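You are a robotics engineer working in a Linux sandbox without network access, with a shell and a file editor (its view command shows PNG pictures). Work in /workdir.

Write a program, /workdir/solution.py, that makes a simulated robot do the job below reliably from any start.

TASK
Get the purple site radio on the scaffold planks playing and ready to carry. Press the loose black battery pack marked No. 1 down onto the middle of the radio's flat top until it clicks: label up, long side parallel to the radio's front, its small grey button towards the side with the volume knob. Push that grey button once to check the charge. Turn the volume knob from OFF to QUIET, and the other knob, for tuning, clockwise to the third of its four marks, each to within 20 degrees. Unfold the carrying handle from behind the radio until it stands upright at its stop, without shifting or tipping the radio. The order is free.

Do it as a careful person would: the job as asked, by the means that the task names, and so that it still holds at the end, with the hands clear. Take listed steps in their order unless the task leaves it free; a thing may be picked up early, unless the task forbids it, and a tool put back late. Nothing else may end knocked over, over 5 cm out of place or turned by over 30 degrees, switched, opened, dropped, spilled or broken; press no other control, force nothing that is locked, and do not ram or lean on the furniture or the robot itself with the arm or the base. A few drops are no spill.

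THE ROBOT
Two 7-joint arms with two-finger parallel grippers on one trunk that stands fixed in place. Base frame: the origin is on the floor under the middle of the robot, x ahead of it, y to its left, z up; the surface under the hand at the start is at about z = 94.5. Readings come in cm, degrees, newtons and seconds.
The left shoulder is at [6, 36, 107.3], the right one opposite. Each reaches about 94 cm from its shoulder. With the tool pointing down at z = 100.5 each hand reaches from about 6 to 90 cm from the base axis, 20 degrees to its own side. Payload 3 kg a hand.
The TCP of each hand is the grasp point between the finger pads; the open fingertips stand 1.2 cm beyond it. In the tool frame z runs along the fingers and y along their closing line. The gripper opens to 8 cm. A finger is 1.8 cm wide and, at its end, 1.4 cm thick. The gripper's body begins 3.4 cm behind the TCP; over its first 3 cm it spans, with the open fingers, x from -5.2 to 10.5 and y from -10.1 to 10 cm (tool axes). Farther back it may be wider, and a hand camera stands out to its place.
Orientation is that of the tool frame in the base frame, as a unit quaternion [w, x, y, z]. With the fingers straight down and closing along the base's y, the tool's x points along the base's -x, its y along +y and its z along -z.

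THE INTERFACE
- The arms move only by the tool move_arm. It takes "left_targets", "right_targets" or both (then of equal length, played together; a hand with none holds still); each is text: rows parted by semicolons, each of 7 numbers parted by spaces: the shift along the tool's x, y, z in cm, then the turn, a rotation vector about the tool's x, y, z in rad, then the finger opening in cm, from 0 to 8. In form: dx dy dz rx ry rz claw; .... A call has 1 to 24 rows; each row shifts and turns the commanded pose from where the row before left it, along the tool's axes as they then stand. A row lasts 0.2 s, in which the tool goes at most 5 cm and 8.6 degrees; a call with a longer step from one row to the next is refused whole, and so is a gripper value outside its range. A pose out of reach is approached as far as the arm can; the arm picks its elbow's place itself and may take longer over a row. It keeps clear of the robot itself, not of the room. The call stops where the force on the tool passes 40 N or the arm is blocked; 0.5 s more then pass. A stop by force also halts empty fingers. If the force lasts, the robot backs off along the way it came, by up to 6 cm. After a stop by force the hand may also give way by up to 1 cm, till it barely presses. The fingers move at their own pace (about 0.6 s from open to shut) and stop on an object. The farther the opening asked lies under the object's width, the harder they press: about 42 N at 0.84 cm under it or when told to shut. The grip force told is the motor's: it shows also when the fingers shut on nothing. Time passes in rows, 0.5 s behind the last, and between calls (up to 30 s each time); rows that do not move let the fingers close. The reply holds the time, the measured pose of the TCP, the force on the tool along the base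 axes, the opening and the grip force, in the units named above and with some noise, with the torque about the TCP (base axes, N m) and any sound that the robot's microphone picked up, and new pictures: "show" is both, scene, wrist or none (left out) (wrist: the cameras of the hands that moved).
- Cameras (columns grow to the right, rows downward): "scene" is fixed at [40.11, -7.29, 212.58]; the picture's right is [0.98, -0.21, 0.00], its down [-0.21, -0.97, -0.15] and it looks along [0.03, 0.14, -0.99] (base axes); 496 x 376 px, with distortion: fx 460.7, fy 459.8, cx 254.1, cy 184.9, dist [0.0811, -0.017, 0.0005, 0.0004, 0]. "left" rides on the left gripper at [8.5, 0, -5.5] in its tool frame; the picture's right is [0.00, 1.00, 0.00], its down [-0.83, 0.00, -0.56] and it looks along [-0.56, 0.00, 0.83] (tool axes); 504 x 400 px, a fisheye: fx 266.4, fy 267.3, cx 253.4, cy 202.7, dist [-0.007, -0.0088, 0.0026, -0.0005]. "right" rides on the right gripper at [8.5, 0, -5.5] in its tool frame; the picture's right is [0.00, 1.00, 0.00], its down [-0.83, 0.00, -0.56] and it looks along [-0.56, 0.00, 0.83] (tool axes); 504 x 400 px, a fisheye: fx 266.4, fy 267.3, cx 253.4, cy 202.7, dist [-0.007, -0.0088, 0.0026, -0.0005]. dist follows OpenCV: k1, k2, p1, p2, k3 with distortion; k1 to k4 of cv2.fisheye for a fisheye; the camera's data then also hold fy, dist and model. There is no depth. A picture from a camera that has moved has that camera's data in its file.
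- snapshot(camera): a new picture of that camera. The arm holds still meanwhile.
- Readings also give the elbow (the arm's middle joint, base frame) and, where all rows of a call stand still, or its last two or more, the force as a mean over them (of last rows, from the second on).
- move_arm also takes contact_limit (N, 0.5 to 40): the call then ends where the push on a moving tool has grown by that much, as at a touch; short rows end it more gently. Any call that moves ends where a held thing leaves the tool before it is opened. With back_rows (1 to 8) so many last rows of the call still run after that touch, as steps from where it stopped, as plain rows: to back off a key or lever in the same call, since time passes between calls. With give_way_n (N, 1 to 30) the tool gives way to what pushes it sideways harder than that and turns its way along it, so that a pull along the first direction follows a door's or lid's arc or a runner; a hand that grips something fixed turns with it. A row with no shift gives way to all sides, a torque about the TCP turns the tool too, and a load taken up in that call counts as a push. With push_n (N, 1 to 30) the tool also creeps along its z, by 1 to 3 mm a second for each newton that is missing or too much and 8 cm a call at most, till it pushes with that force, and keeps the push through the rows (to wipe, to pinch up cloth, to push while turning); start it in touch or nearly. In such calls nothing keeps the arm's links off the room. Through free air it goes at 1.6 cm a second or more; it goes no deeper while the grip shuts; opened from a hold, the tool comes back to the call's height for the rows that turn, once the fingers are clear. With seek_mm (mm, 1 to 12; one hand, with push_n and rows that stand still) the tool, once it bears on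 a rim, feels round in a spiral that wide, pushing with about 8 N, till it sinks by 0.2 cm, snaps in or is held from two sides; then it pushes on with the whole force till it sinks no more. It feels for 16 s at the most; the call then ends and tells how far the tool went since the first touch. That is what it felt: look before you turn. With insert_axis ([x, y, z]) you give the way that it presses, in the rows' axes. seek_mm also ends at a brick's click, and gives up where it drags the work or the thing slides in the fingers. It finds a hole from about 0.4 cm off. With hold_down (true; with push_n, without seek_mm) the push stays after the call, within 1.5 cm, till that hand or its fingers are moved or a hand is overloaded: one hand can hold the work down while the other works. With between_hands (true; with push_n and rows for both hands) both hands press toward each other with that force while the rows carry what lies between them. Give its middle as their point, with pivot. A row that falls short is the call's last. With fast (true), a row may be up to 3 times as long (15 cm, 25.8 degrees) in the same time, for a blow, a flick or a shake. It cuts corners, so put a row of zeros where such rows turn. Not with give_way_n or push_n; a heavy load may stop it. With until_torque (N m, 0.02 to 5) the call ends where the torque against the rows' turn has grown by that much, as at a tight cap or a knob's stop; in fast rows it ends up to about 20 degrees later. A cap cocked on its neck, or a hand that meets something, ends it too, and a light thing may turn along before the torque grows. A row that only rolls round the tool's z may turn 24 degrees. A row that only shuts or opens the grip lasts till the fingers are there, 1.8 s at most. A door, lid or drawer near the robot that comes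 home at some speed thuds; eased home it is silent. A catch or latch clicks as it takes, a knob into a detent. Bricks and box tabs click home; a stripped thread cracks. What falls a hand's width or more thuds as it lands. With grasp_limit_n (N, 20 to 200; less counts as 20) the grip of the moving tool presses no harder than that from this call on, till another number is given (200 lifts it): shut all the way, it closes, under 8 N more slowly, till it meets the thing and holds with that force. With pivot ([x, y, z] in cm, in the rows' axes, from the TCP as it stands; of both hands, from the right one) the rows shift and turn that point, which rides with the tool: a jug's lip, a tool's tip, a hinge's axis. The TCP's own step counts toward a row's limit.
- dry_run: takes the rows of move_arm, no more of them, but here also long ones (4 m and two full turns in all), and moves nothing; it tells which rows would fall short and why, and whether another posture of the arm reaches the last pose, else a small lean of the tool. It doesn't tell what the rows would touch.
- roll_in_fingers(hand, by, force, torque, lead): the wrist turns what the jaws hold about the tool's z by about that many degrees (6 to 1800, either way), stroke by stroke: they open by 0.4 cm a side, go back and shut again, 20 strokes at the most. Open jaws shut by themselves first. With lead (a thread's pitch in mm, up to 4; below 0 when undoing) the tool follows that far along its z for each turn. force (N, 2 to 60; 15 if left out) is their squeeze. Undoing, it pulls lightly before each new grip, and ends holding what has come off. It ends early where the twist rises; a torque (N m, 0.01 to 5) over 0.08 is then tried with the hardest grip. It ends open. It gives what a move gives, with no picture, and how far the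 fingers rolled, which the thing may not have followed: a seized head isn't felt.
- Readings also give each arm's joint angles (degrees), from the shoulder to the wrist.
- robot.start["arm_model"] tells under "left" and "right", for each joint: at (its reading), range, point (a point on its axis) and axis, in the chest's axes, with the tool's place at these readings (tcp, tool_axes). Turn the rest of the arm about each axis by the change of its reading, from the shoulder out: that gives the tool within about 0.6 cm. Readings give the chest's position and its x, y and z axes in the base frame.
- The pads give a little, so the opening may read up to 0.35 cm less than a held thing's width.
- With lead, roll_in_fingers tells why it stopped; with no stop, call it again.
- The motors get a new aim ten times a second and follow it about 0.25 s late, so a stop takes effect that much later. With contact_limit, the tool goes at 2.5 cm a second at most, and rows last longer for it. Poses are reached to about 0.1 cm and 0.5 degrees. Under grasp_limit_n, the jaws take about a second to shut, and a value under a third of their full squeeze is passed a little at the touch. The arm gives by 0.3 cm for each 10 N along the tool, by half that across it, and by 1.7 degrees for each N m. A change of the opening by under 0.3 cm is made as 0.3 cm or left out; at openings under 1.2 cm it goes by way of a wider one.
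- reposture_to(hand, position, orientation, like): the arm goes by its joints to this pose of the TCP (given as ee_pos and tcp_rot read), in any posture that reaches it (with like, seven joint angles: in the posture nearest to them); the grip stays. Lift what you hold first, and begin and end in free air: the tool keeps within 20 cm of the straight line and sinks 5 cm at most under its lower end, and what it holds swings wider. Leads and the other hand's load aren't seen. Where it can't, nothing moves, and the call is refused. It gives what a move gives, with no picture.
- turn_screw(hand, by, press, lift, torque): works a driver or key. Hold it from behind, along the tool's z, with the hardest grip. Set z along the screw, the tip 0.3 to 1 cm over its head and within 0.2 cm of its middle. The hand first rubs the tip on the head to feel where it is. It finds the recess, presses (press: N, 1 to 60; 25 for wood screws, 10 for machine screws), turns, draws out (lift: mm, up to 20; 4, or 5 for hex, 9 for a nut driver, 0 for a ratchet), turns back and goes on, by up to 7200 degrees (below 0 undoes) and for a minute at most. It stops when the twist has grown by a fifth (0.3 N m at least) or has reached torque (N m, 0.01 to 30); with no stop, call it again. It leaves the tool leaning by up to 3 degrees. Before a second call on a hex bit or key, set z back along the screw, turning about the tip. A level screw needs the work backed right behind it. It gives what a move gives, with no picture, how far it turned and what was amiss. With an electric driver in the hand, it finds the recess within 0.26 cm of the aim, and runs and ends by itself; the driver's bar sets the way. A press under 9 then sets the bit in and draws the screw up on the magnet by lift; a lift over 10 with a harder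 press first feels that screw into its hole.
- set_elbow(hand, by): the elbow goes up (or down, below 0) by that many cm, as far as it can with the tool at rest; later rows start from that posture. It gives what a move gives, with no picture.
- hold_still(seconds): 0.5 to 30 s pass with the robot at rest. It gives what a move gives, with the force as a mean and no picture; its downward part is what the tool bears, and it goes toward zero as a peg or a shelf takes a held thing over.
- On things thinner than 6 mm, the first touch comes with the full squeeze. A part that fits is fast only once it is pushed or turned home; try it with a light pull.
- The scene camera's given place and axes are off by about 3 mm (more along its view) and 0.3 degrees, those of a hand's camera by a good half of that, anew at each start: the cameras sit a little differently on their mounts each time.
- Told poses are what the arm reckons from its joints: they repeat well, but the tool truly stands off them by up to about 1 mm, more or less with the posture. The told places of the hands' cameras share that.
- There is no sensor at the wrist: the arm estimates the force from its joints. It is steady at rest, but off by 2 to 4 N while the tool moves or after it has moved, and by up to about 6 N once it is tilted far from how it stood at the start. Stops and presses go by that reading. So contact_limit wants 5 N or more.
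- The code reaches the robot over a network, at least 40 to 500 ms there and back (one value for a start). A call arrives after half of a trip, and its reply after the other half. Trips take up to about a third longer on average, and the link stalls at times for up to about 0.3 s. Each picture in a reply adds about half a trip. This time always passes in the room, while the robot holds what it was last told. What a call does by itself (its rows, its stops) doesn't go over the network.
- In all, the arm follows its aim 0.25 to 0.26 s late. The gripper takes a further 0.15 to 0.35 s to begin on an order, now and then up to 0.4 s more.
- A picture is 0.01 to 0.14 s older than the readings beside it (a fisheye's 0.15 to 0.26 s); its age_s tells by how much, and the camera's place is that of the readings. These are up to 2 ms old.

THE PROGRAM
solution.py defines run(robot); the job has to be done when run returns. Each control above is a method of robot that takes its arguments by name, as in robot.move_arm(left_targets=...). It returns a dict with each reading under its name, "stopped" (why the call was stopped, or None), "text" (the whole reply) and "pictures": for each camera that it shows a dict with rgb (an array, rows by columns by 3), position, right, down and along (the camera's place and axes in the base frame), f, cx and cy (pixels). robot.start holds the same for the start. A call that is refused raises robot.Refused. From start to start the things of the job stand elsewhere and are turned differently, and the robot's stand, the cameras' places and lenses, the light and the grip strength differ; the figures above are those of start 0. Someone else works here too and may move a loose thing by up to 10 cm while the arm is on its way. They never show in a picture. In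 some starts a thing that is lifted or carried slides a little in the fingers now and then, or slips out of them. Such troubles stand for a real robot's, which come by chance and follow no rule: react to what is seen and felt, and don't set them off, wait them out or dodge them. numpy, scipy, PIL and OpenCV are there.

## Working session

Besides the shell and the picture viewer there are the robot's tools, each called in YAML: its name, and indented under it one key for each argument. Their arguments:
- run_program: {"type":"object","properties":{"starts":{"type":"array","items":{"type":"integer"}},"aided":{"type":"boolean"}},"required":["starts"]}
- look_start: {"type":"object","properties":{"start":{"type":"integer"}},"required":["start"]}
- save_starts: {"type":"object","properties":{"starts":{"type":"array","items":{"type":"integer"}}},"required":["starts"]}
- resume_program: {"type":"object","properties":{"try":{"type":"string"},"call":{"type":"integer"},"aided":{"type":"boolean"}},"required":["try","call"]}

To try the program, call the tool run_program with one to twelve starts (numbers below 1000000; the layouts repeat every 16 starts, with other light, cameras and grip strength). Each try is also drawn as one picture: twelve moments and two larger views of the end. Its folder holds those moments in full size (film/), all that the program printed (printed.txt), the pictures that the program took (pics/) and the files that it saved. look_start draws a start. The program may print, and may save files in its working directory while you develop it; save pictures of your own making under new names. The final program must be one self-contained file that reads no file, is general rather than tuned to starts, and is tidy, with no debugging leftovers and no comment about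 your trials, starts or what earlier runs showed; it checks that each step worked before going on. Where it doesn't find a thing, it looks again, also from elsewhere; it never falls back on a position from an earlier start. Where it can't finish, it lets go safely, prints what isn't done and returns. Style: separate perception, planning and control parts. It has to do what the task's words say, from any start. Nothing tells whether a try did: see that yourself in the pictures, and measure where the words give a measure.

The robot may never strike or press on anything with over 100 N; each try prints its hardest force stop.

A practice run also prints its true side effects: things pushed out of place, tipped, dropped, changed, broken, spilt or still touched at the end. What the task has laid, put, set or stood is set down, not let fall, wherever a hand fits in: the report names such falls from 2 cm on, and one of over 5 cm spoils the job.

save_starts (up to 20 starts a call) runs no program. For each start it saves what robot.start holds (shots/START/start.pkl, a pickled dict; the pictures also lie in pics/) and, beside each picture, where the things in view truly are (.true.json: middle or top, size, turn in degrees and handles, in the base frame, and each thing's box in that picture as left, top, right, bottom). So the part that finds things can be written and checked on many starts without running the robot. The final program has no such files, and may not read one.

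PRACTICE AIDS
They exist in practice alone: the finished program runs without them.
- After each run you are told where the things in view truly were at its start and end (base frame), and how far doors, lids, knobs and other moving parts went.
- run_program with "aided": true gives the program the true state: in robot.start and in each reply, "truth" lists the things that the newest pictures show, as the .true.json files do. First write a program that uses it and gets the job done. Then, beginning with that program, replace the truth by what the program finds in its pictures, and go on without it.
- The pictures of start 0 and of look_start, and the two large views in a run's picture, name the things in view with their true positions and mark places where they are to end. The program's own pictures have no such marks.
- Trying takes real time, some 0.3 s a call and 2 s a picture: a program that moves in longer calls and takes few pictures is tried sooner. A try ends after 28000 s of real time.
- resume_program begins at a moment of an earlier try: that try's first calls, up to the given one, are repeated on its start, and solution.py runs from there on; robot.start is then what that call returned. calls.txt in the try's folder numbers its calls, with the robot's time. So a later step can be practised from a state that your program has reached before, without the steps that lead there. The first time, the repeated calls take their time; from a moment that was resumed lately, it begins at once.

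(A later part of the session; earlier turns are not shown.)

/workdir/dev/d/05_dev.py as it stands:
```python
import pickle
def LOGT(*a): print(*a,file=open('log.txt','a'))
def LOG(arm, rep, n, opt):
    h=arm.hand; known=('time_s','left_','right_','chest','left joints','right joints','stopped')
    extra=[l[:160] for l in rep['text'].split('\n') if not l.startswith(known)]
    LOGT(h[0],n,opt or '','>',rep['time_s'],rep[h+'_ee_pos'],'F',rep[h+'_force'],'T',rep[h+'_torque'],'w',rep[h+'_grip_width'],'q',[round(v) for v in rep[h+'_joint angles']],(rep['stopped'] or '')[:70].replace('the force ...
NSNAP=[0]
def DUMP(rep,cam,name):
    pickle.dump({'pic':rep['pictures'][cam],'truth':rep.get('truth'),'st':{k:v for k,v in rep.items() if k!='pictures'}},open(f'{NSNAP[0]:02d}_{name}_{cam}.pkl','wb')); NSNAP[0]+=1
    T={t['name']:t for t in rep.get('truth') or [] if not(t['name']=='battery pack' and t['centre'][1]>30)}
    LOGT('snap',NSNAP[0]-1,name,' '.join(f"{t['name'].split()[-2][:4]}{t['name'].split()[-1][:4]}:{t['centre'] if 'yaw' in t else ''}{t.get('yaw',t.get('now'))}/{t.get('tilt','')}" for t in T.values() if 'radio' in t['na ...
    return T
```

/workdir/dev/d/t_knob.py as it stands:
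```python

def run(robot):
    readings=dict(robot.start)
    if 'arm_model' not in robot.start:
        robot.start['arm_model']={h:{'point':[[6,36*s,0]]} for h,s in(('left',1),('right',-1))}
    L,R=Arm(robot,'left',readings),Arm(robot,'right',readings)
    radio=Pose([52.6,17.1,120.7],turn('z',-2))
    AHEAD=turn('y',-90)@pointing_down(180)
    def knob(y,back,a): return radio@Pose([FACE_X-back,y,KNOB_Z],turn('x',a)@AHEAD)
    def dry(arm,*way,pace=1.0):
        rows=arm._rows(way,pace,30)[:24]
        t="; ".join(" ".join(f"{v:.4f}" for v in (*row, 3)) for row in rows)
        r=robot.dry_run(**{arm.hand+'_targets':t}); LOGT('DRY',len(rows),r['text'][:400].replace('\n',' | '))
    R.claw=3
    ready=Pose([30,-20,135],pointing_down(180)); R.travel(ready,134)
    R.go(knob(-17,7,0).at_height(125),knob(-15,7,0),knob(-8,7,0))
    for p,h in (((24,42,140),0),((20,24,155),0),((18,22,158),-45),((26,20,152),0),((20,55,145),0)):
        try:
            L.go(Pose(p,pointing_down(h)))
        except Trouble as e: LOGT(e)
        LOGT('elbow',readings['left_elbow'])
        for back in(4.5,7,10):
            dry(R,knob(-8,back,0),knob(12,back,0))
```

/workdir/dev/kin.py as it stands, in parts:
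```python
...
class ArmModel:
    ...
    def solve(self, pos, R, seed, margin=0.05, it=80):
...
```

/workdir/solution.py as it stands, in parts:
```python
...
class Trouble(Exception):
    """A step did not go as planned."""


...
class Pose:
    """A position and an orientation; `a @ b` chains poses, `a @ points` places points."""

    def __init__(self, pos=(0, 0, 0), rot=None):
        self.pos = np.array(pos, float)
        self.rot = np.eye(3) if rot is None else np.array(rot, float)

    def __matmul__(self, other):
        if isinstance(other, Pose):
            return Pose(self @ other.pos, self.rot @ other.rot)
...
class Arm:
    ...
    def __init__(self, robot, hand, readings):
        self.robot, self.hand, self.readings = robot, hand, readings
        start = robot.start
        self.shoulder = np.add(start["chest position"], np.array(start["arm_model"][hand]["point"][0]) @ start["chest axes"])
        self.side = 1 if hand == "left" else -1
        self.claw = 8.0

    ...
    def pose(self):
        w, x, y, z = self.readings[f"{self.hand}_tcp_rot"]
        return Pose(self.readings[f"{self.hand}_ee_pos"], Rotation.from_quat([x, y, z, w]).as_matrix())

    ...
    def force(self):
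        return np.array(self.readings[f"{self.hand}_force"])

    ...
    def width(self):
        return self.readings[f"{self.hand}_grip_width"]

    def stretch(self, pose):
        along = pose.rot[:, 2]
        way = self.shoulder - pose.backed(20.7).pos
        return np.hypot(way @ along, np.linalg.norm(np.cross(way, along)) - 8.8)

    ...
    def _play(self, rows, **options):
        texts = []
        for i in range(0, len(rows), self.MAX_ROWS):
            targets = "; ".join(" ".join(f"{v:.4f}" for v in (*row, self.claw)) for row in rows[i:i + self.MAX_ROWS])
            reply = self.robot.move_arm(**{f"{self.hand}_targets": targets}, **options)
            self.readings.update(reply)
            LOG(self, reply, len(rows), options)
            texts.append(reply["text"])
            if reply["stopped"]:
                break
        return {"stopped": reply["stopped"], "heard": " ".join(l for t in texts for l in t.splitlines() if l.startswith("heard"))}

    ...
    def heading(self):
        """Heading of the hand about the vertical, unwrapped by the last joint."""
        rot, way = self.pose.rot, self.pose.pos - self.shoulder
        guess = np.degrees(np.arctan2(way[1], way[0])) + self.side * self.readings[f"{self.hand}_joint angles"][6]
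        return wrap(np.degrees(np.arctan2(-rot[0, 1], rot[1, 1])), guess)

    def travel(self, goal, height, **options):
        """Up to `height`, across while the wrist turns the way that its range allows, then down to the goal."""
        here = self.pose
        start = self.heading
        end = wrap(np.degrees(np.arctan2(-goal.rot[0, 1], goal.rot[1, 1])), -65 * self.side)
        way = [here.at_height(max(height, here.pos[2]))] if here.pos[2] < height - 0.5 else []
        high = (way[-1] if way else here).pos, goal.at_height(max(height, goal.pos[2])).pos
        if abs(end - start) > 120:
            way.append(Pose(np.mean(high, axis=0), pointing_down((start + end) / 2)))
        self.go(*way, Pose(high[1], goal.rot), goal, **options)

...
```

```bash
cd /workdir/dev/d; mkdir -p old; mv 05_dev.py 40_draft.py t_knob.py old/; cp 30_arm.py old/
cat > 10_base.py <<'EOF'
"""Gets the site radio playing and ready to carry.

Lengths are in cm, angles in degrees, forces in N. The file has four parts: the measures of the things,
perception (pictures to poses and readings), planning (poses to places for the hands) and control.
"""
import itertools

import cv2
import numpy as np
from scipy.ndimage import gaussian_filter1d
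from scipy.spatial.transform import Rotation


# ======================================================================================================
# Geometry and the measures of the things
# ======================================================================================================

X, Y, UP = np.eye(3)


def turn(axis, degrees):
    """Rotation matrix about the axis 'x', 'y' or 'z'."""
    return Rotation.from_euler(axis, degrees, degrees=True).as_matrix()


def wrap(degrees, around=0.0):
    """The same angle, within half a turn of `around`."""
    return (degrees - around + 180.0) % 360.0 - 180.0 + around


def unit(vectors):
    return vectors / np.linalg.norm(vectors, axis=-1, keepdims=True)


def bearing(vector):
    return np.degrees(np.arctan2(vector[1], vector[0]))


class Pose:
    """A position and an orientation; `a @ b` chains poses, `a @ points` places points."""

    def __init__(self, pos=(0, 0, 0), rot=None):
        self.pos = np.array(pos, float)
        self.rot = np.eye(3) if rot is None else np.array(rot, float)

    @classmethod
    def from_values(cls, values):
        """From a position and turns about x, y and z."""
        return cls(values[:3], Rotation.from_euler("xyz", values[3:], degrees=True).as_matrix())

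    def __matmul__(self, other):
        if isinstance(other, Pose):
            return Pose(self @ other.pos, self.rot @ other.rot)
        return np.asarray(other, float) @ self.rot.T + self.pos

    def inverse(self):
        return Pose(-self.rot.T @ self.pos, self.rot.T)

    def shifted(self, by):
        return Pose(self.pos + by, self.rot)

    def raised(self, by):
        return self.shifted(by * UP)

    def at_height(self, z):
        return self.raised(z - self.pos[2])

    def backed(self, by):
        return self.shifted(-by * self.rot[:, 2])

    def distance(self, other):
        return np.linalg.norm(self.pos - other.pos)

    @property
    def yaw(self):
        return bearing(self.rot[:, 0])


PLANKS_Z = 94.5

# The pack, in its own frame: origin in the middle of its top, x from the button towards the label.
PACK_LENGTH, PACK_WIDTH, PACK_HEIGHT = 11.2, 7.2, 5.8
LABEL = (-0.5, 4.53, 1.12)  # near end, far end, half width
BUTTON = np.array([-2.0, 0.0, 0.5])
LAMPS = np.array([-4.2, 0.0, 0.0])

# The radio, in its own frame: origin in the middle of its top, x to its back, y to the volume knob's side.
RADIO_TOP_Z = PLANKS_Z + 26.2
CASE_HALF = np.array([8.48, 10.88, 0.0])
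CASE_ROUNDING = 1.4
FRAME = (-12.4, 23.5, 13.6)  # front, back (with the folded handle), half width
SEAT = Pose([-2.42, 0, PACK_HEIGHT], turn("z", -90))
FACE_X = -8.5
BEZEL = (5.36, -6.7, -2.74)  # half width, lower and upper edge
GRILLE_Z = -15.45
KNOB_Z = -12.7
POINTER_X = FACE_X - 2.45
KNOBS = {"volume": (5.0, -90, 0), "tuning": (-5.0, -105, 35)}  # y, first mark, mark asked for (clockwise from upright)
HINGE = np.array([6.2, 0, -2.0])
TUBE_RADIUS = 0.72
HANDLE_TUBES = (((3.0, 8.6), (8.6, 8.6), TUBE_RADIUS),  # from and to (distance from the hinge, y), radius
                ((9.8, 8.2), (14.5, 5.55), TUBE_RADIUS),
                ((15.55, 4.0), (15.55, 0.0), 1.37))
EOF
cat > 20_see.py <<'EOF'


# ======================================================================================================
# Perception
# ======================================================================================================

class Picture:
    """One picture with its lens, its camera's pose and the channels in which the things stand out."""

    def __init__(self, camera, data):
        self.camera, self.data = camera, data
        self.told = Pose(data["position"], np.transpose([data["right"], data["down"], data["along"]]))
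        self.pose = self.told
        rgb = cv2.GaussianBlur(np.float32(data["rgb"]), (0, 0), 0.7)
        self.grey = rgb.mean(axis=2) / max(np.median(rgb), 1)
        self.logs = np.log(rgb + 12)
        self.white = self.logs.min(axis=2)
        self.purple = self.logs @ np.float32([0.4, -1.0, 0.6])

    def pixels(self, points, pose=None):
        """Where points of the base frame lie in the picture."""
        x, y, z = np.moveaxis((pose or self.pose).inverse() @ points, -1, 0)
        data, k = self.data, self.data["dist"]
        if data.get("model") == "fisheye":
            radius = np.hypot(x, y) + 1e-9
            angle = np.minimum(np.arctan2(radius, z), 1.5)
            gain = angle * np.polyval([*k[3::-1], 1], angle ** 2) / radius
            u, v = x * gain, y * gain
        else:
            x, y = x / np.maximum(z, 1), y / np.maximum(z, 1)
            r2 = np.minimum(x * x + y * y, 2)
            gain = np.polyval([k[4], k[1], k[0], 1], r2)
            u = x * gain + 2 * k[2] * x * y + k[3] * (r2 + 2 * x * x)
            v = y * gain + 2 * k[3] * x * y + k[2] * (r2 + 2 * y * y)
        return np.stack([u * data["f"] + data["cx"], v * data["fy"] + data["cy"]], axis=-1)

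    def shows(self, pixels, lowest=0.85):
        """Which pixels lie in the picture; for a hand's camera, in its round field and above the hand itself."""
        u, v = np.moveaxis(pixels, -1, 0)
        rows, columns = self.grey.shape
        inside = (u > 3) & (v > 3) & (u < columns - 4) & (v < rows - 4)
        if self.camera != "scene":
            inside &= (np.hypot(u - self.data["cx"], v - self.data["cy"]) < 1.02 * self.data["f"]) & (v < lowest * rows)
        return inside

    def at(self, channel, points):
        return sample(channel, self.pixels(points))


def sample(channel, pixels):
    flat = np.float32(pixels).reshape(-1, pixels.shape[-2], 2)
    values = cv2.remap(channel, flat, None, cv2.INTER_LINEAR, borderMode=cv2.BORDER_REPLICATE)
    return values.reshape(pixels.shape[:-1] + channel.shape[2:])


def grid(half_x, half_y, step):
    """Points (rows along y, columns along x) of a level patch round the origin."""
    x, y = np.meshgrid(*(step * np.arange(-round(half / step), round(half / step) + 1) for half in (half_x, half_y)))
    return np.stack([x, y, 0 * x], axis=-1)


def match_pattern(picture, channel, pattern, step, middle, span, yaws, contrast):
    """Score and pose of the best match of a level pattern within about `span` of `middle`, at that point's height."""
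    rows, columns = pattern.shape
    half = span + step * max(rows, columns) / 2
    pixels = picture.pixels(grid(half, half, step) + middle)
    shown = picture.shows(pixels, lowest=0.67)
    best = (0.0, None)
    if not shown.any():
        return best
    plan = sample(channel, pixels)
    plan = (plan - np.median(plan[shown])) * shown
    centre = (len(plan) - 1) / 2
    pattern = np.float32((pattern - pattern.mean()) / pattern.std() / pattern.size)
    flat = np.full_like(pattern, 1 / pattern.size)
    for yaw in yaws:
        spin = cv2.getRotationMatrix2D((centre, centre), yaw, 1)
        turned, covered = (cv2.warpAffine(layer, spin, plan.shape) for layer in (plan, np.float32(shown)))
        agreement, mean, square, share = (cv2.matchTemplate(layer, mask, cv2.TM_CCORR) for layer, mask in
                                          ((turned, pattern), (turned, flat), (turned ** 2, flat), (covered, flat)))
        scores = agreement / np.sqrt(np.maximum(square - mean ** 2, 0) + contrast ** 2) * (share > 0.75)
        _, score, _, (column, row) = cv2.minMaxLoc(scores)
        if score > best[0]:
            offset = step * np.array([column + (columns - 1) / 2 - centre, row + (rows - 1) / 2 - centre, 0])
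            best = (score, Pose(middle + turn("z", yaw) @ offset, turn("z", yaw)))
    return best


def spot_radio(picture, near, span):
    """Rough pose of the radio by the purple rectangle of its top, or None."""
    step = 0.4
    top = (np.abs(grid(*CASE_HALF[:2] + 2, step)) < CASE_HALF)[..., :2].all(axis=-1)
    channel = np.minimum(picture.purple, np.percentile(picture.purple, 97))
    score, pose = match_pattern(picture, channel, top * 1.0, step, np.array([*near[:2], RADIO_TOP_Z]), span,
                                range(-45, 46, 3), contrast=0.03)
    return pose if score > 0.45 else None


def pack_pattern(step):
    """The pack's top: black, with the round button and the lettered label."""
    fine = 0.025
    x, y, _ = np.moveaxis(grid(5.0, 3.0, fine), -1, 0)
    label = (x > LABEL[0]) & (x < LABEL[1]) & (np.abs(y) < LABEL[2])
    drawing = np.uint8(255 * (label | (np.hypot(x - BUTTON[0], y) < 0.72)))
    for text, column in (("No.", 191), ("1", 321)):
        cv2.putText(drawing, text, (column, 144), cv2.FONT_HERSHEY_SIMPLEX, 2.25, 60, 8)
    drawing = cv2.GaussianBlur(np.float32(drawing[::-1]), (0, 0), step / fine)
    return cv2.resize(drawing, grid(5.0, 3.0, step).shape[1::-1], interpolation=cv2.INTER_AREA)


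def spot_pack(picture, near, span):
    """Score and rough pose of the pack lying label up with its top as high as `near`."""
    score, pose = match_pattern(picture, picture.white, pack_pattern(0.25), 0.25, near, span, range(-180, 180, 10), 0.15)
    if pose is None:
        return score, pose
    return match_pattern(picture, picture.white, pack_pattern(0.1), 0.1, pose.pos, 1.0, pose.yaw + np.arange(-8, 9, 2), 0.15)


def edge(middle, half, bright_side, spacing):
    """Rows of point, direction and the way to the side that is brighter in the channel, along a straight edge."""
    points = np.linspace(middle - half, middle + half, int(2 * np.linalg.norm(half) / spacing) + 2)
    return np.array([(point, unit(half), bright_side) for point in points])


def rectangle(middle, half_a, half_b, bright_inside, spacing):
    sides = ((half_a, half_b), (-half_a, half_b), (half_b, half_a), (-half_b, half_a))
    return [edge(middle + out, 0.85 * along, unit(-out if bright_inside else out), spacing) for out, along in sides]


def label_edges(_eye):
    near, far, half = LABEL
    return rectangle(X * (near + far) / 2, X * (far - near) / 2, Y * half, True, 0.25)


def radio_edges(eye):
    """The outline of the radio's rounded case as seen from `eye`, and the borders of the purple on its front."""
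    core = CASE_HALF - CASE_ROUNDING
    lines = [(side, UP, (side + UP) * core, along * core) for axis, along in ((X, Y), (Y, X)) for side in (axis, -axis)]
    lines += [(a, b, (a + b) * core - 8 * UP, 6.5 * UP) for a in (X, -X) for b in (Y, -Y)]
    edges = []
    for face, other_face, middle, half in lines:
        before, before_other = (eye - middle) @ face, (eye - middle) @ other_face
        if before * before_other < 0:
            outward = unit(abs(before_other) * face + abs(before) * other_face)
            edges.append(edge(middle + CASE_ROUNDING * outward, half, -outward, 0.7))
    if unit(eye - [FACE_X, 0, -8]) @ X < -0.5:
        half, low, high = BEZEL
        edges += rectangle(np.array([FACE_X, 0, (low + high) / 2]), Y * half, UP * (high - low) / 2, False, 0.5)
        edges.append(edge(np.array([FACE_X, 0, GRILLE_Z]), 3 * Y, UP, 0.5))
    return edges


def find_steps(channel, pixels, normals, reach):
    """Offset (pixels along the normals) and height of the channel's strongest rise near each pixel."""
    offsets = np.arange(-reach - 3, reach + 3.25, 0.5)
    tangents = normals[:, ::-1] * [1, -1]
    lines = pixels[:, None] + offsets[:, None] * normals[:, None]
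    profiles = np.mean([sample(channel, lines + side * tangents[:, None]) for side in (-3, -1.5, 0, 1.5, 3)], axis=0)
    rises = gaussian_filter1d(profiles, 2.0, axis=1, order=1)[:, 5:-5] * 8
    peak = rises[:, 1:-1].argmax(axis=1) + 1
    before, top, after = (rises[np.arange(len(peak)), peak + i] for i in (-1, 0, 1))
    fraction = np.clip((after - before) / np.maximum(4 * top - 2 * before - 2 * after, 1e-9), -1, 1)
    return offsets[5 + peak] + 0.5 * fraction, top * (top >= np.maximum(before, after))


class Tracker:
    """Kalman filter over the poses of the radio and the pack and over the errors of the hand cameras' mounts."""

    SLOTS = {name: np.arange(6) + 6 * i for i, name in enumerate(("left", "right", "radio", "pack"))}
    MODELS = {"radio": (radio_edges, "purple", 0.035), "pack": (label_edges, "grey", 0.15)}
    ARM_DOUBT = np.array([0.03, 0.03, 0.03, 0.06, 0.06, 0.06])
    NEW_DOUBT = np.array([1.5, 1.5, 0.1, 0.15, 0.15, 6.0])
    DRIFT = np.array([0.1, 0.1, 0.02, 0.1, 0.1, 0.2])

    def __init__(self):
        self.state = np.zeros(24)
        self.cov = np.diag([0.2] * 12 + [0.0] * 12) ** 2

    def pose(self, name):
        return Pose.from_values(self.state[self.SLOTS[name]])

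    def correct(self, picture):
        if picture.camera in self.SLOTS:
            picture.pose = picture.told @ self.pose(picture.camera)

    def locate(self, picture, name, rough, second_view=False):
        """Exact pose of a thing that stands level at about `rough`, or None. Two views of it also calibrate the camera."""
        slots = self.SLOTS[name]
        prior, cov = self.state.copy(), self.cov.copy()
        start = prior.copy()
        start[slots] = [*rough.pos, 0, 0, wrap(rough.yaw, prior[slots[5]])]
        if not second_view or rough.distance(self.pose(name)) > 1.0:
            prior = start
            cov[slots, :] = cov[:, slots] = 0
            cov[slots, slots] = self.NEW_DOUBT ** 2
        return self._fit(picture, name, prior, cov, start)

    def follow(self, picture, name):
        """Exact pose of a thing that has hardly moved since it was last seen, or None."""
        slots = self.SLOTS[name]
        cov = self.cov.copy()
        cov[slots, slots] += self.DRIFT ** 2
        return self._fit(picture, name, self.state, cov, self.state)

    def _fit(self, picture, name, prior, cov, state):
        """Pull the model's edges onto those of the picture; nothing changes where too few of them agree."""
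        edges_from, channel, least_rise = self.MODELS[name]
        slots = np.r_[self.SLOTS[picture.camera], self.SLOTS[name]]

        def pixels(points, values):
            return picture.pixels(Pose.from_values(values[6:]) @ points, picture.told @ Pose.from_values(values[:6]))

        for reach in (0.8, 0.4, 0.15) if name == "radio" else (0.4, 0.2, 0.15):
            values = state[slots]
            eye = Pose.from_values(values[6:]).inverse() @ (picture.told @ values[:3])
            edges = np.concatenate(edges_from(eye))
            points, along, bright_side = edges[picture.shows(pixels(edges[:, 0], values))].transpose(1, 0, 2)
            if len(points) < 20:
                return None
            here = pixels(points, values)
            normals = unit(pixels(points + 0.01 * along, values) - here)[:, ::-1] * [1, -1]
            scales = np.sum((pixels(points + 0.01 * bright_side, values) - here) * normals, axis=1) / 0.01
            normals *= np.sign(scales)[:, None]
            offsets, rises = find_steps(getattr(picture, channel), here, normals,
                                        max(2, round(reach * np.median(np.abs(scales)))))
            found = rises > least_rise
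            slopes = np.zeros((len(points), len(state)))
            for slot, nudge in zip(slots, np.eye(12) * 0.01):
                slopes[:, slot] = np.sum((pixels(points, values + nudge) - here) * normals, axis=1) / 0.01
            shared = slopes[:, slots[:6]] * self.ARM_DOUBT
            spread = slopes @ cov @ slopes.T + shared @ shared.T
            surprise, misses = offsets + slopes @ (state - prior), offsets / 4
            for _ in range(5):
                noise = np.where(found, 1 + misses ** 2, 1e3) ** 2
                weights = np.linalg.solve(spread + np.diag(noise), surprise)
                misses = noise * weights * found
            state = prior + cov @ slopes.T @ weights
        if np.mean(found & (np.abs(misses) < 1.2)) < 0.45:
            return None
        self.state = state
        self.cov = cov - cov @ slopes.T @ np.linalg.solve(spread + np.diag(noise), slopes @ cov)
        self.correct(picture)
        return self.pose(name)
EOF
cat > 25_read.py <<'EOF'


def lamps_lit(picture, pack):
    """Whether the pack's gauge glows green."""
    red, green, blue = picture.at(picture.logs, pack @ (grid(0.6, 2.2, 0.1) + LAMPS)).reshape(-1, 3).T
    return np.percentile(green - np.maximum(red, blue), 75) > 0.2


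def display_lit(picture, radio):
    """Whether the radio's display shows bright figures."""
    half, low, high = BEZEL
    patch = grid((high - low) / 2 - 0.6, half - 0.6, 0.1) @ turn("y", 90) + [FACE_X, 0, (low + high) / 2]
    return np.percentile(picture.at(picture.grey, radio @ patch), 90) > 1.8


def pointer_angle(picture, radio, knob_y):
    """Angle of a knob's white pointer, clockwise from upright, or None if it does not show."""
    patch = grid(0.45, 0.5, 0.05) + 0.75 * X
    angles, scores = np.arange(-180, 180, 2), []
    for angle in angles:
        points = patch @ (turn("x", angle) @ turn("y", -90)).T + [POINTER_X, knob_y, KNOB_Z]
        white = picture.at(picture.white, radio @ points)
        scores.append((white[6:-6] - np.maximum(white[:-12], white[12:])).mean(axis=1).max())
    if max(scores) < 0.45:
        return None
    best = angles[np.argmax(scores)]
    return best + np.average(wrap(angles - best), weights=np.maximum(scores - 0.8 * max(scores), 0))


def handle_angle(picture, radio):
    """Angle of the handle above its folded place by the outline of its tubes, or None if it does not show."""
    eye = radio.inverse() @ picture.pose.pos
    angles, rocking = np.arange(-5, 101), np.linspace(-0.9, 0.3, 7)
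    outward = np.array([turn("y", -angle) @ X for angle in angles])[:, None]
    scores = np.zeros((len(rocking), len(angles)))
    for (near, far, radius), side in itertools.product(HANDLE_TUBES, (1, -1)):
        distance, y = np.linspace(near, far, 12).T[..., None]
        axis = HINGE + distance * outward + side * y * Y
        across = unit(np.cross(axis[:, -1:] - axis[:, :1], eye - axis))
        for (row, shift), rim in itertools.product(enumerate(rocking), (across, -across)):
            inner, outer = (picture.pixels(radio @ (axis + shift * X + rim * (radius + gap))) for gap in (-0.15, 0.15))
            steps = np.abs(sample(picture.logs, inner) - sample(picture.logs, outer)).max(axis=-1)
            scores[row] += np.mean(np.minimum(steps, 0.25) * picture.shows(outer), axis=1) / 12
    return angles[scores.max(axis=0).argmax()] if scores.max() > 0.16 else None
EOF
cat > 28_plan.py <<'EOF'


# ======================================================================================================
# Planning
# ======================================================================================================

def pointing_down(heading, lean=0.0):
    """Fingers down; at heading 0 the camera is on the robot's side and a lean points the fingers ahead."""
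    return turn("z", heading) @ turn("y", -lean) @ np.diag([-1.0, 1.0, -1.0])


def heading_of(pose):
    return bearing(pose.rot[:, 1]) - 90


CLEAR_Z = RADIO_TOP_Z + 13.5  # a hand passes over the radio with the pack on it
ABOVE_HANDLE_Z = RADIO_TOP_Z + 21
FINGERTIP = 1.4  # beyond the TCP
GRASP_DEPTH = 1.7  # of the TCP under the pack's top
CARRY_LEAN = 10
WORK_AREA = np.array([55.0, 0.0, PLANKS_Z + PACK_HEIGHT])
SEARCH_SPOTS = ((48, -22), (40, 0), (48, 22), (62, -28), (62, 28))
HAND_OUTLINE = np.array([(x, y, -3.4) for x in (-3.5, 3.5) for y in np.linspace(-10.1, 10.1, 9)]
                        + [(x, y, z) for x in (-5.5, 11) for y in (-4, 4) for z in (-3.4, -9)]
                        + [(x, y, -20) for x in (-5, 5) for y in (-5, 5)])


def lies_on_top(pack):
    return pack.pos[2] > RADIO_TOP_Z


def is_on_seat(radio, pack):
    seat = radio @ SEAT
    return pack.distance(seat) < 0.5 and abs(wrap(pack.yaw - seat.yaw)) < 5


def gaps_to_frame(radio, points):
    """How far points lie outside the radio's front, back, right and left."""
    x, y, _ = np.moveaxis(radio.inverse() @ points, -1, 0)
    front, back, half = FRAME
    return np.stack([front - x, x - back, -half - y, y - half], axis=-1)


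def pack_grasp(pack, heading, lean=0.0):
    return Pose(pack.pos - GRASP_DEPTH * UP, pointing_down(heading, lean))


def plan_pick(radio, pack):
    """A grasp of the pack on the planks that keeps the hand off the radio, or None."""
    facing = wrap(2 * pack.yaw) / 2
    for heading in (facing, facing - np.copysign(180, facing)) if abs(facing) > 60 else (facing,):
        grasp = pack_grasp(pack, heading, CARRY_LEAN)
        if gaps_to_frame(radio, grasp @ HAND_OUTLINE).max(axis=1).min() > 1.2:
            return grasp
    return None


def plan_drag(radio, pack):
    """Where the fingertips bear on a pack too near the radio, their opening, and the shift that frees it."""
    gaps = gaps_to_frame(radio, pack.pos)
    away = radio.rot @ (-X, X, -Y, Y)[gaps.argmax()] * [1, 1, 0]
    distance = next((d for d in np.arange(0.5, 10, 0.5) if plan_pick(radio, pack.shifted(d * away))), 10)
    spot = pack.pos + away * np.clip(5.3 - gaps.max(), 0, 1.5) + FINGERTIP * UP
    return Pose(spot, pointing_down(bearing(-away), 15)), 7 - 3 * abs(away @ pack.rot[:, 0]), (distance + 0.8) * away


def plan_put(radio, arm):
    """Where an arm sets the pack down on the near half of the radio's top."""
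    for x, y, heading in ((-1.7, 5, 0), (-1.7, 6.5, 0), (-2.7, 6.5, 15), (-3.7, 6.6, 15), (-5.2, 6.7, 15)):
        put = radio @ Pose([x, y * arm.side, PACK_HEIGHT - GRASP_DEPTH], pointing_down(-heading * arm.side, CARRY_LEAN))
        if arm.reaches(put.raised(3.5)):
            break
    return put


def top_view(radio, heading):
    return radio @ Pose([1.3 if heading == 0 else 0, 0, CLEAR_Z - RADIO_TOP_Z], pointing_down(heading))


def knob_pose(radio, y, distance, angle=0):
    """Fingers towards the radio's front, the TCP `distance` before it, rolled to close on a knob at `angle`."""
    return radio @ Pose([FACE_X - distance, y, KNOB_Z], turn("x", angle) @ turn("y", -90) @ pointing_down(180))


def handle_pose(radio, angle, gap=0.0, aside=0.0):
    """Open fingers from the left, the lower one as a peg `gap` behind the handle's side arm at `angle`."""
    rot, swing = turn("x", -70) @ pointing_down(180), turn("y", -angle)
    arm = HINGE + swing @ [11.3, 7.0 + aside, -TUBE_RADIUS - gap]
    peg = arm + 0.9 * np.clip(angle / 15, 0, 1) * X
    return radio @ Pose(peg + 4 * rot[:, 1] * np.sign(rot[2, 1]), rot)
EOF
cat > 30_arm.py <<'EOF'


# ======================================================================================================
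# Control
# ======================================================================================================

class Trouble(Exception):
    """A step did not go as planned."""


class Arm:
    """Moves one hand through poses of the base frame."""

    MAX_ROWS = 24
    PARK_JOINTS = [40, -57, -16, 107, -17, 127, 20]  # shoulder turned aside, which leaves the other arm most room

    def __init__(self, robot, hand, readings):
        self.robot, self.hand, self.readings = robot, hand, readings
        self.side = 1 if hand == "left" else -1
        start = robot.start
        self.shoulder = start["chest position"] + np.array(start["arm_model"][hand]["point"][0]) @ start["chest axes"]
        self.home = Pose([24, 42 * self.side, 140], pointing_down(0))
        self.claw = 8.0
        self.heard = ""

    @property
    def pose(self):
        w, x, y, z = self.readings[f"{self.hand}_tcp_rot"]
        return Pose(self.readings[f"{self.hand}_ee_pos"], Rotation.from_quat([x, y, z, w]).as_matrix())

    @property
    def force(self):
        return np.array(self.readings[f"{self.hand}_force"])

    @property
    def width(self):
        return self.readings[f"{self.hand}_grip_width"]

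    @property
    def joints(self):
        return self.readings[f"{self.hand}_joint angles"]

    def reaches(self, pose):
        """Whether the wrist, 20.7 behind the TCP and 8.8 beside the tool's axis, is within the arm's stretch."""
        along, way = pose.rot[:, 2], self.shoulder - pose.backed(20.7).pos
        return np.hypot(way @ along, np.linalg.norm(np.cross(way, along)) - 8.8) < 70.5

    def leaned_to_reach(self, pose):
        axis = unit(np.cross(pose.pos - self.shoulder, UP))
        for lean in np.radians(np.arange(0, 35, 3)):
            leaned = Pose(pose.pos, Rotation.from_rotvec(axis * lean).as_matrix() @ pose.rot)
            if self.reaches(leaned):
                break
        return leaned

    def _play(self, rows, **options):
        """Run rows; gives why they were stopped, or None."""
        for rows_of_call in np.array_split(rows, -(-len(rows) // self.MAX_ROWS)):
            targets = "; ".join(" ".join(f"{value:.4f}" for value in (*row, self.claw)) for row in rows_of_call)
            reply = self.robot.move_arm(**{f"{self.hand}_targets": targets}, **options)
            self.readings.update(reply)
            self.heard += "".join(line for line in reply["text"].splitlines() if line.startswith("heard"))
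            if reply["stopped"]:
                return reply["stopped"]
        return None

    def move(self, *way, pace=4.5, turn_pace=8.0, **options):
        """Straight through the poses, by at most `pace` cm and `turn_pace` degrees a row; gives why it was stopped."""
        rows, here = [], self.pose
        for goal in way:
            spin, shift = Rotation.from_matrix(here.rot.T @ goal.rot).as_rotvec(), goal.pos - here.pos
            count = 1 + int(max(np.linalg.norm(shift) / pace, np.degrees(np.linalg.norm(spin)) / turn_pace))
            for i in range(count):
                rot = here.rot @ Rotation.from_rotvec(spin * i / count).as_matrix()
                rows.append([*(rot.T @ shift / count), *(spin / count)])
            here = goal
        return self._play(rows, **options)

    def go(self, *way, within=1.0, **options):
        """A move through free air that has to arrive."""
        for _ in range(3):
            stopped = self.move(*way, **options)
            if stopped or not within < self.pose.distance(way[-1]) < 4:
                break
            way = way[-1:]
        if stopped or self.pose.distance(way[-1]) > 1.0:
            raise Trouble(f"the {self.hand} hand did not get where it was sent ({stopped or 'out of reach'})")

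    def travel(self, goal, height=CLEAR_Z, **options):
        """Up to `height`, across while the wrist turns the way that its range allows, then down to the goal."""
        here = self.pose
        start = wrap(heading_of(here), bearing(here.pos - self.shoulder) + self.side * self.joints[6])
        end = wrap(heading_of(goal), -65 * self.side)
        way = [pose.at_height(max(height, pose.pos[2])) for pose in (here, goal)]
        if abs(end - start) > 120:
            way.insert(1, Pose((way[0].pos + way[1].pos) / 2, pointing_down((start + end) / 2)))
        self.go(*way, goal, **options)

    def stay(self, rows=1, **options):
        return self._play(np.zeros((rows, 6)), **options)

    def grip(self, claw, **options):
        self.claw = claw
        self.stay(**options)

    def touch_down(self, depth, limit=6):
        """Sink slowly by at most `depth`; gives whether the hand met something."""
        return self.move(self.pose.raised(-depth), pace=0.12, contact_limit=limit) is not None

    def ease(self):
        """Rise until the hand hardly presses."""
        for _ in range(5):
            self.stay(3)
            if self.force[2] < 5:
                return
            self.move(self.pose.raised((self.force[2] - 3) / 22), pace=0.3)

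    def park(self, height=CLEAR_Z):
        """Out of the way of the other arm and of the scene camera."""
        if self.pose.distance(self.home) > 1:
            self.travel(self.home, height)
        if abs(self.joints[0] - self.PARK_JOINTS[0]) > 10:
            self.readings.update(self.robot.reposture_to(hand=self.hand, position=self.home.pos.tolist(),
                                                         orientation=[0, 0, 1, 0], like=self.PARK_JOINTS))
EOF
cat > 40_job.py <<'EOF'


class Job:
    """The steps of the job; each looks first and checks what it did."""

    def __init__(self, robot):
        self.robot = robot
        readings = dict(robot.start)
        self.left, self.right = Arm(robot, "left", readings), Arm(robot, "right", readings)
        self.tracker = Tracker()
        self.radio = None
        self.clear_z = CLEAR_Z

    def attempt(self, step, tries):
        """Try a step until it works, with the hands withdrawn after each try; gives the last trouble or None."""
        for _ in range(tries):
            try:
                step()
                trouble = None
            except (Trouble, self.robot.Refused) as error:
                trouble = error
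            self.withdraw()
            if trouble is None:
                break
        return trouble

    def withdraw(self):
        for arm in (self.left, self.right):
            if arm.pose.pos[2] < self.clear_z - 1 and arm.pose.distance(arm.home) > 1:
                if arm.claw == 0:
                    arm.grip(8 if arm.width > 3 else 3)
                arm.move(arm.pose.backed(3), pace=1)
            arm.park(self.clear_z)

    # ---------------------------------------------------------------------------------------- looking

    def look(self, camera):
        self.robot.hold_still(seconds=0.5)
        picture = Picture(camera, self.robot.snapshot(camera=camera)["pictures"][camera])
        self.tracker.correct(picture)
        return picture

    def look_from(self, arm, pose):
        arm.claw = 8.0
        arm.travel(arm.leaned_to_reach(pose), pose.pos[2])
        return self.look(arm.hand)

    def search_pictures(self):
        """Pictures of the work area: the scene camera's, then the hands' from one spot after the other."""
        yield self.look("scene")
        for x, y in SEARCH_SPOTS:
            arm, other = (self.left, self.right) if y >= 0 else (self.right, self.left)
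            other.park(self.clear_z)
            yield self.look_from(arm, Pose([x, y, ABOVE_HANDLE_Z], pointing_down(0)))

    def survey_radio(self):
        """Find the radio and measure its place in two views from above."""
        for picture in self.search_pictures():
            rough = spot_radio(picture, WORK_AREA, 40)
            if rough:
                self.right.park(self.clear_z)
                for second_view, heading in enumerate((0, -90)):
                    view = top_view(rough, heading)
                    close = self.look_from(self.left, view.at_height(self.clear_z))
                    rough = spot_radio(close, rough.pos, 12)
                    self.radio = rough and self.tracker.locate(close, "radio", rough, second_view)
                    if not self.radio:
                        break
                else:
                    return
        raise Trouble("the radio was not found")

    def see_pack(self, arm, view, near, second_view=False):
        """The pack's pose from a view over `near`, or None."""
        picture = self.look_from(arm, view)
        score, rough = spot_pack(picture, near.pos, 12)
        if score < 0.6:
            return None
        pack = self.tracker.locate(picture, "pack", rough, second_view)
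        if pack and lies_on_top(pack):
            self.radio = self.tracker.follow(picture, "radio") or self.radio
        return pack

    def find_pack(self):
        """The pack's pose, on the planks or on the radio, and the arm that has come over it."""
        for picture in self.search_pictures():
            guesses = [spot_pack(picture, WORK_AREA, 45), spot_pack(picture, self.radio @ (PACK_HEIGHT * UP), 9)]
            for score, rough in sorted(guesses, key=lambda guess: -guess[0]):
                if score < 0.55:
                    break
                on_left = lies_on_top(rough) or rough.pos[1] > self.radio.pos[1] + 5
                arm, other = (self.left, self.right) if on_left else (self.right, self.left)
                other.park(self.clear_z)
                headings = (0,) if lies_on_top(rough) else (-90 * arm.side, 0)
                for second_view, heading in enumerate(headings):
                    view = Pose(rough.pos, pointing_down(heading)).at_height(CLEAR_Z)
                    rough = rough and self.see_pack(arm, view, rough, second_view)
                if rough:
                    return rough, arm
        raise Trouble("the pack was not found lying label up")

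    # ----------------------------------------------------------------------------------- the battery

    def fit_pack(self):
        self.survey_radio()
        pack, arm = self.find_pack()
        if not lies_on_top(pack):
            self.lift_onto_radio(arm, pack)
            arm.park()
            pack, arm = self.find_pack()
        if not lies_on_top(pack):
            raise Trouble("the pack did not stay on the radio")
        self.seat(pack)

    def look_closer(self, arm, above, pack):
        """Come down to `above` and see the pack from there."""
        arm.travel(above.at_height(max(arm.pose.pos[2], above.pos[2])), height=0)
        arm.go(above, pace=2)
        pack = self.see_pack(arm, above, pack)
        if not pack:
            raise Trouble("the pack is no longer where it was seen")
        return pack

    def lift_onto_radio(self, arm, pack):
        """Take the pack off the planks and set it down on the radio's top."""
        for _ in range(6):
            grasp = plan_pick(self.radio, pack)
            if grasp:
                seen = self.look_closer(arm, grasp.raised(9), pack)
                grasp = plan_pick(self.radio, seen)
                if grasp and seen.distance(pack) < 1.5:
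                    return self.carry(arm, grasp, plan_put(self.radio, arm))
                pack = seen
            else:
                pack = self.drag_free(arm, pack)
            arm.go(arm.pose.at_height(CLEAR_Z - 6))
        raise Trouble("the pack lies too near the radio to be taken")

    def drag_free(self, arm, pack):
        """Draw the pack away from the radio with the fingertips on its top; gives its new pose."""
        seen = self.look_closer(arm, plan_drag(self.radio, pack)[0].raised(6), pack)
        if seen.distance(pack) > 1.5:
            return seen
        touch, arm.claw, shift = plan_drag(self.radio, seen)
        arm.go(touch.raised(0.6), pace=1, contact_limit=10)
        if arm.touch_down(1.2):
            arm.stay(4, push_n=15)
            arm.move(arm.pose.shifted(shift), pace=0.4, push_n=15)
        return self.look_closer(arm, arm.pose.raised(7), seen.shifted(shift))

    def take(self, arm, grasp):
        arm.go(grasp.raised(4), within=0.1)
        if arm.move(grasp, pace=0.3, contact_limit=8):
            raise Trouble("the fingers met something on their way round the pack")
        arm.grip(0, grasp_limit_n=200)
        self.check_hold(arm)

    @staticmethod
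    def check_hold(arm):
        if abs(arm.width - PACK_WIDTH) > 0.5:
            raise Trouble("the pack is not in the fingers")

    @staticmethod
    def set_down(arm):
        """Lower the pack until it stands flat, and let go."""
        if arm.touch_down(4.5):
            arm.stay(4, push_n=12)
            arm.ease()
        arm.grip(8)

    def carry(self, arm, grasp, put):
        self.take(arm, grasp)
        height = next((z for z in put.pos[2] + np.arange(6, 3.5, -0.5) if arm.reaches(put.at_height(z))), put.pos[2] + 3.5)
        try:
            arm.go(arm.pose.raised(3), pace=1)
            arm.travel(put.raised(3), height, pace=3)
        except Trouble:
            self.check_hold(arm)
            arm.move(grasp.at_height(arm.pose.pos[2]), grasp.raised(3), pace=2, contact_limit=15)
            self.set_down(arm)
            raise
        self.set_down(arm)
        arm.go(arm.pose.backed(4.5), pace=1)
        arm.go(arm.pose.shifted([-8, 12 * arm.side, 2]))

    def seat(self, pack):
        """Move the pack that lies on the radio's top onto its seat and press until it snaps in."""
        arm = self.left
        view = arm.leaned_to_reach(pack_grasp(pack, pack.yaw).at_height(CLEAR_Z))
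        pack = self.look_closer(arm, view, pack)
        self.take(arm, pack_grasp(pack, pack.yaw))
        seated = self.radio @ SEAT @ pack.inverse() @ arm.pose
        arm.heard = ""
        try:
            arm.travel(seated.raised(2), seated.pos[2] + 2, pace=1, turn_pace=6)
            for options in ({}, {"seek_mm": 8}):
                arm.go(seated.raised(0.8), within=0.1, pace=0.5)
                arm.heard = ""
                arm.touch_down(1.8)
                self.check_hold(arm)
                arm.stay(15, push_n=30, **options)
                if "snap" in arm.heard:
                    break
        except Trouble:
            self.check_hold(arm)
            self.set_down(arm)
            raise
        arm.ease()
        arm.grip(8)
        arm.go(arm.pose.raised(4), pace=1)
        if "snap" not in arm.heard:
            raise Trouble("the pack did not click in")
        self.see_seated_pack()

    def see_seated_pack(self):
        seat = self.radio @ SEAT
        pack = self.see_pack(self.left, pack_grasp(seat, seat.yaw).raised(9), seat)
        if not pack or not is_on_seat(self.radio, pack):
            raise Trouble("the pack is not seen on its seat")
        return pack

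    def check_charge(self):
        """Push the pack's button once."""
        arm = self.left
        self.survey_radio()
        pack = self.see_seated_pack()
        arm.grip(0, grasp_limit_n=20)
        touch = Pose(pack @ BUTTON + FINGERTIP * UP, pointing_down(pack.yaw))
        arm.go(touch.raised(0.6), within=0.1, pace=2)
        arm.heard = ""
        for limit in (9, 18):
            if "click" not in arm.heard:
                arm.touch_down(1.4, limit)
        arm.go(touch.raised(5), pace=1)
        if not lamps_lit(self.look(arm.hand), pack) and "click" not in arm.heard:
            raise Trouble("the gauge did not light")

    # ------------------------------------------------------------------------------------- the knobs

    def set_knobs(self):
        """Turn both knobs to their marks with the arm that has room before the radio, and see that it plays."""
        self.survey_radio()
        self.left.park(self.clear_z)
        arm = self.right if self.radio.pos[1] > 0 else self.left
        ready = Pose([30, 20 * arm.side, CLEAR_Z], pointing_down(180))
        arm.claw = 3.0
        arm.travel(ready)
        front = knob_pose(self.radio, 0, 7)
        arm.go(front.at_height(RADIO_TOP_Z + 7))
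        try:
            picture = self.see_front(arm)
            for name, (y, first_mark, mark) in KNOBS.items():
                for turns_left in (2, 1, 0):
                    angle = pointer_angle(picture, self.radio, y)
                    if angle is not None and abs(angle - mark) < 10:
                        break
                    if angle is None or not turns_left:
                        raise Trouble(f"the {name} knob is not seen at its mark")
                    self.turn_knob(arm, y, max(angle, first_mark), mark)
                    picture = self.see_front(arm)
            if not display_lit(picture, self.radio):
                raise Trouble("the radio's display stays dark")
        finally:
            if arm.claw == 0:
                arm.grip(3.0)
                arm.move(arm.pose.backed(3.5), pace=1)
            arm.move(Pose(arm.pose.pos, front.rot).at_height(RADIO_TOP_Z + 7), ready)

    def see_front(self, arm):
        arm.go(knob_pose(self.radio, 0, 7), pace=3)
        picture = self.look(arm.hand)
        radio = self.tracker.follow(picture, "radio")
        if not radio:
            raise Trouble("the radio's front is not where it was expected")
        self.radio = radio
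        return picture

    def turn_knob(self, arm, y, start, end):
        arm.go(knob_pose(self.radio, y, 5.3, start))
        arm.go(knob_pose(self.radio, y, 4, start), within=0.1)
        if arm.move(knob_pose(self.radio, y, 2, start), pace=0.3, contact_limit=8):
            arm.move(arm.pose.backed(2), pace=1)
            raise Trouble("the fingers met something on their way round the knob")
        arm.grip(0, grasp_limit_n=20)
        if 0.5 < arm.width < 1.5:
            arm.move(knob_pose(self.radio, y, 2, end), turn_pace=6)
        arm.grip(3.0)
        arm.go(arm.pose.backed(3.3), pace=1)

    # ------------------------------------------------------------------------------------ the handle

    def raise_handle(self):
        """Lift the handle with one finger behind its side arm until it meets its stop."""
        arm = self.left
        self.survey_radio()
        beside = handle_pose(self.radio, 0, 1.2, 5)
        arm.travel(Pose(beside.pos + [-8, 6, 10], pointing_down(self.radio.yaw - 180, -15)), self.clear_z)
        arm.go(beside, pace=3)
        self.clear_z = ABOVE_HANDLE_Z
        try:
            for sweeps_left in (2, 1, 0):
                angle = handle_angle(self.look(arm.hand), self.radio)
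                if angle is not None and angle > 87:
                    break
                if angle is None or not sweeps_left:
                    raise Trouble("the handle is not seen upright")
                self.sweep_handle(arm, max(angle, 0))
        finally:
            arm.move(Pose(arm.pose.backed(4).pos, turn("x", -35) @ pointing_down(180)).at_height(ABOVE_HANDLE_Z))
            arm.move(arm.pose.shifted([-10, 10, 0]))

    def sweep_handle(self, arm, start):
        arm.go(handle_pose(self.radio, start, 1.2, 5), pace=2)
        arm.go(handle_pose(self.radio, start, 1.2), pace=1, contact_limit=8)
        angles = np.linspace(start, 88, 10)
        stopped = arm.move(*(handle_pose(self.radio, angle) for angle in angles), pace=0.5, contact_limit=14)
        if not stopped:
            back, pushes = self.radio.rot[:, 0], []
            for angle in np.arange(89, 96):
                arm.move(handle_pose(self.radio, angle), pace=0.15)
                arm.stay(3)
                pushes.append(arm.force @ back)
                if pushes[-1] > min(pushes) + 3.5:
                    break
        here = arm.pose.shifted(self.radio.rot @ [1.2, 0, -0.3])
        arm.go(here, here.shifted(6 * self.radio.rot[:, 1]), pace=1)


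def run(robot):
    job = Job(robot)
    steps = (("the battery pack is not fitted", job.fit_pack, 6),
             ("the charge is not checked", job.check_charge, 2),
             ("the radio is not set and playing", job.set_knobs, 3),
             ("the handle is not raised", job.raise_handle, 3))
    left_to_do = {what: "not reached" for what, _, _ in steps}
    try:
        job.withdraw()
        for what, step, tries in steps:
            left_to_do[what] = job.attempt(step, tries)
    except (Trouble, robot.Refused) as error:
        print(f"Stopped: {error}")
    for what, why in left_to_do.items():
        if why:
            print(f"Not done: {what}: {why}")
EOF
cat > 90_dev.py <<'EOF'


# ---- dev wrapper
import pickle, traceback
np.set_printoptions(precision=2, suppress=True, linewidth=200)
def LOGT(*a): print(*a, file=open('log.txt', 'a'))
class Proxy:
    def __init__(s, r): s.r = r; s.start = r.start; s.Refused = r.Refused; s.n = 0; s.calls = 0; s.T = {}
    def __getattr__(s, name):
        def call(**k):
            s.calls += 1
            try: rep = getattr(s.r, name)(**k)
            except s.Refused as e: LOGT('REFUSED', name, e); raise
            if name == 'snapshot':
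                c = k['camera']; f = sys._getframe(2).f_code.co_name
                if f == 'look_from': f = sys._getframe(3).f_code.co_name
                pickle.dump({'pic': rep['pictures'][c], 'truth': rep.get('truth')}, open(f'{s.n:02d}_{f.replace("_","")}_{c}.pkl', 'wb'))
                s.T = {t['name']: t for t in rep.get('truth') or [] if not (t['name'] == 'battery pack' and t['centre'][1] > 34)}
                LOGT(f'#{s.calls} snap', s.n, c, f, ' '.join(f"{t['name'].split()[-2][:4]}:{t['centre'] if 'yaw' in t else ''}{t.get('yaw',t.get('now'))}/{t.get('tilt','')}" for t in s.T.values() if 'radio' in t['name'] or 'batt' in t['name'])); s.n += 1
            elif name != 'hold_still':
                h = k.get('hand') or ('left' if 'left_targets' in k else 'right'); known = ('time_s', 'left_', 'right_', 'chest', 'left joints', 'right joints', 'stopped')
                extra = [l[:170] for l in rep['text'].split('\n') if not l.startswith(known) and not l.startswith('stops so far')]
                opt = {a: b for a, b in k.items() if 'targets' not in a} if name == 'move_arm' else name
                LOGT(f'#{s.calls}', h[0], k.get(h + '_targets', '').count(';') + 1, opt or '', '>', rep['time_s'], rep[h + '_ee_pos'], 'F', rep[h + '_force'], 'w', rep[h + '_grip_width'], 'q', [round(v) for v in rep[h + '_joint angles']], (rep['stopped'] or '')[:80].replace('the force on the tool changed by as', 'CONTACT'), extra or '')
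            return rep
        return call
import sys
def show(v):
    if isinstance(v, Pose): return f'<{v.pos} {v.yaw:.1f}>'
    if isinstance(v, tuple): return ' '.join(show(x) for x in v)
    return f'{v:.2f}' if isinstance(v, (float, np.floating)) else str(v)
def logged(f):
    def g(*a, **k):
        r = f(*a, **k); LOGT('   ', f.__name__, show(r)); return r
    return g
for _n in ('spot_pack', 'spot_radio', 'pointer_angle', 'handle_angle', 'lamps_lit', 'display_lit', 'plan_put'):
    globals()[_n] = logged(globals()[_n])
Tracker.locate = logged(Tracker.locate); Tracker.follow = logged(Tracker.follow)
def _ti(self, *a): LOGT('TROUBLE', *a); Exception.__init__(self, *a)
Trouble.__init__ = _ti
_run = run
def run(robot):
    if 'arm_model' not in robot.start:
        robot.start['arm_model'] = {h: {'point': [[6, 36 * s, 0]]} for h, s in (('left', 1), ('right', -1))}
    _run(Proxy(robot))
EOF
cat > ../mk.sh <<'EOF'
cd /workdir/dev/d; if [ "$1" = final ]; then cat [1-4]*.py > ../../solution.py; else cat [1-4]*.py 90_dev.py $1 > ../../solution.py; fi; python -m py_compile ../../solution.py
EOF
sh ../mk.sh; python -m pyflakes ../../solution.py 2>&1 | head
```

```text
python3.13: No module named pyflakes
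```

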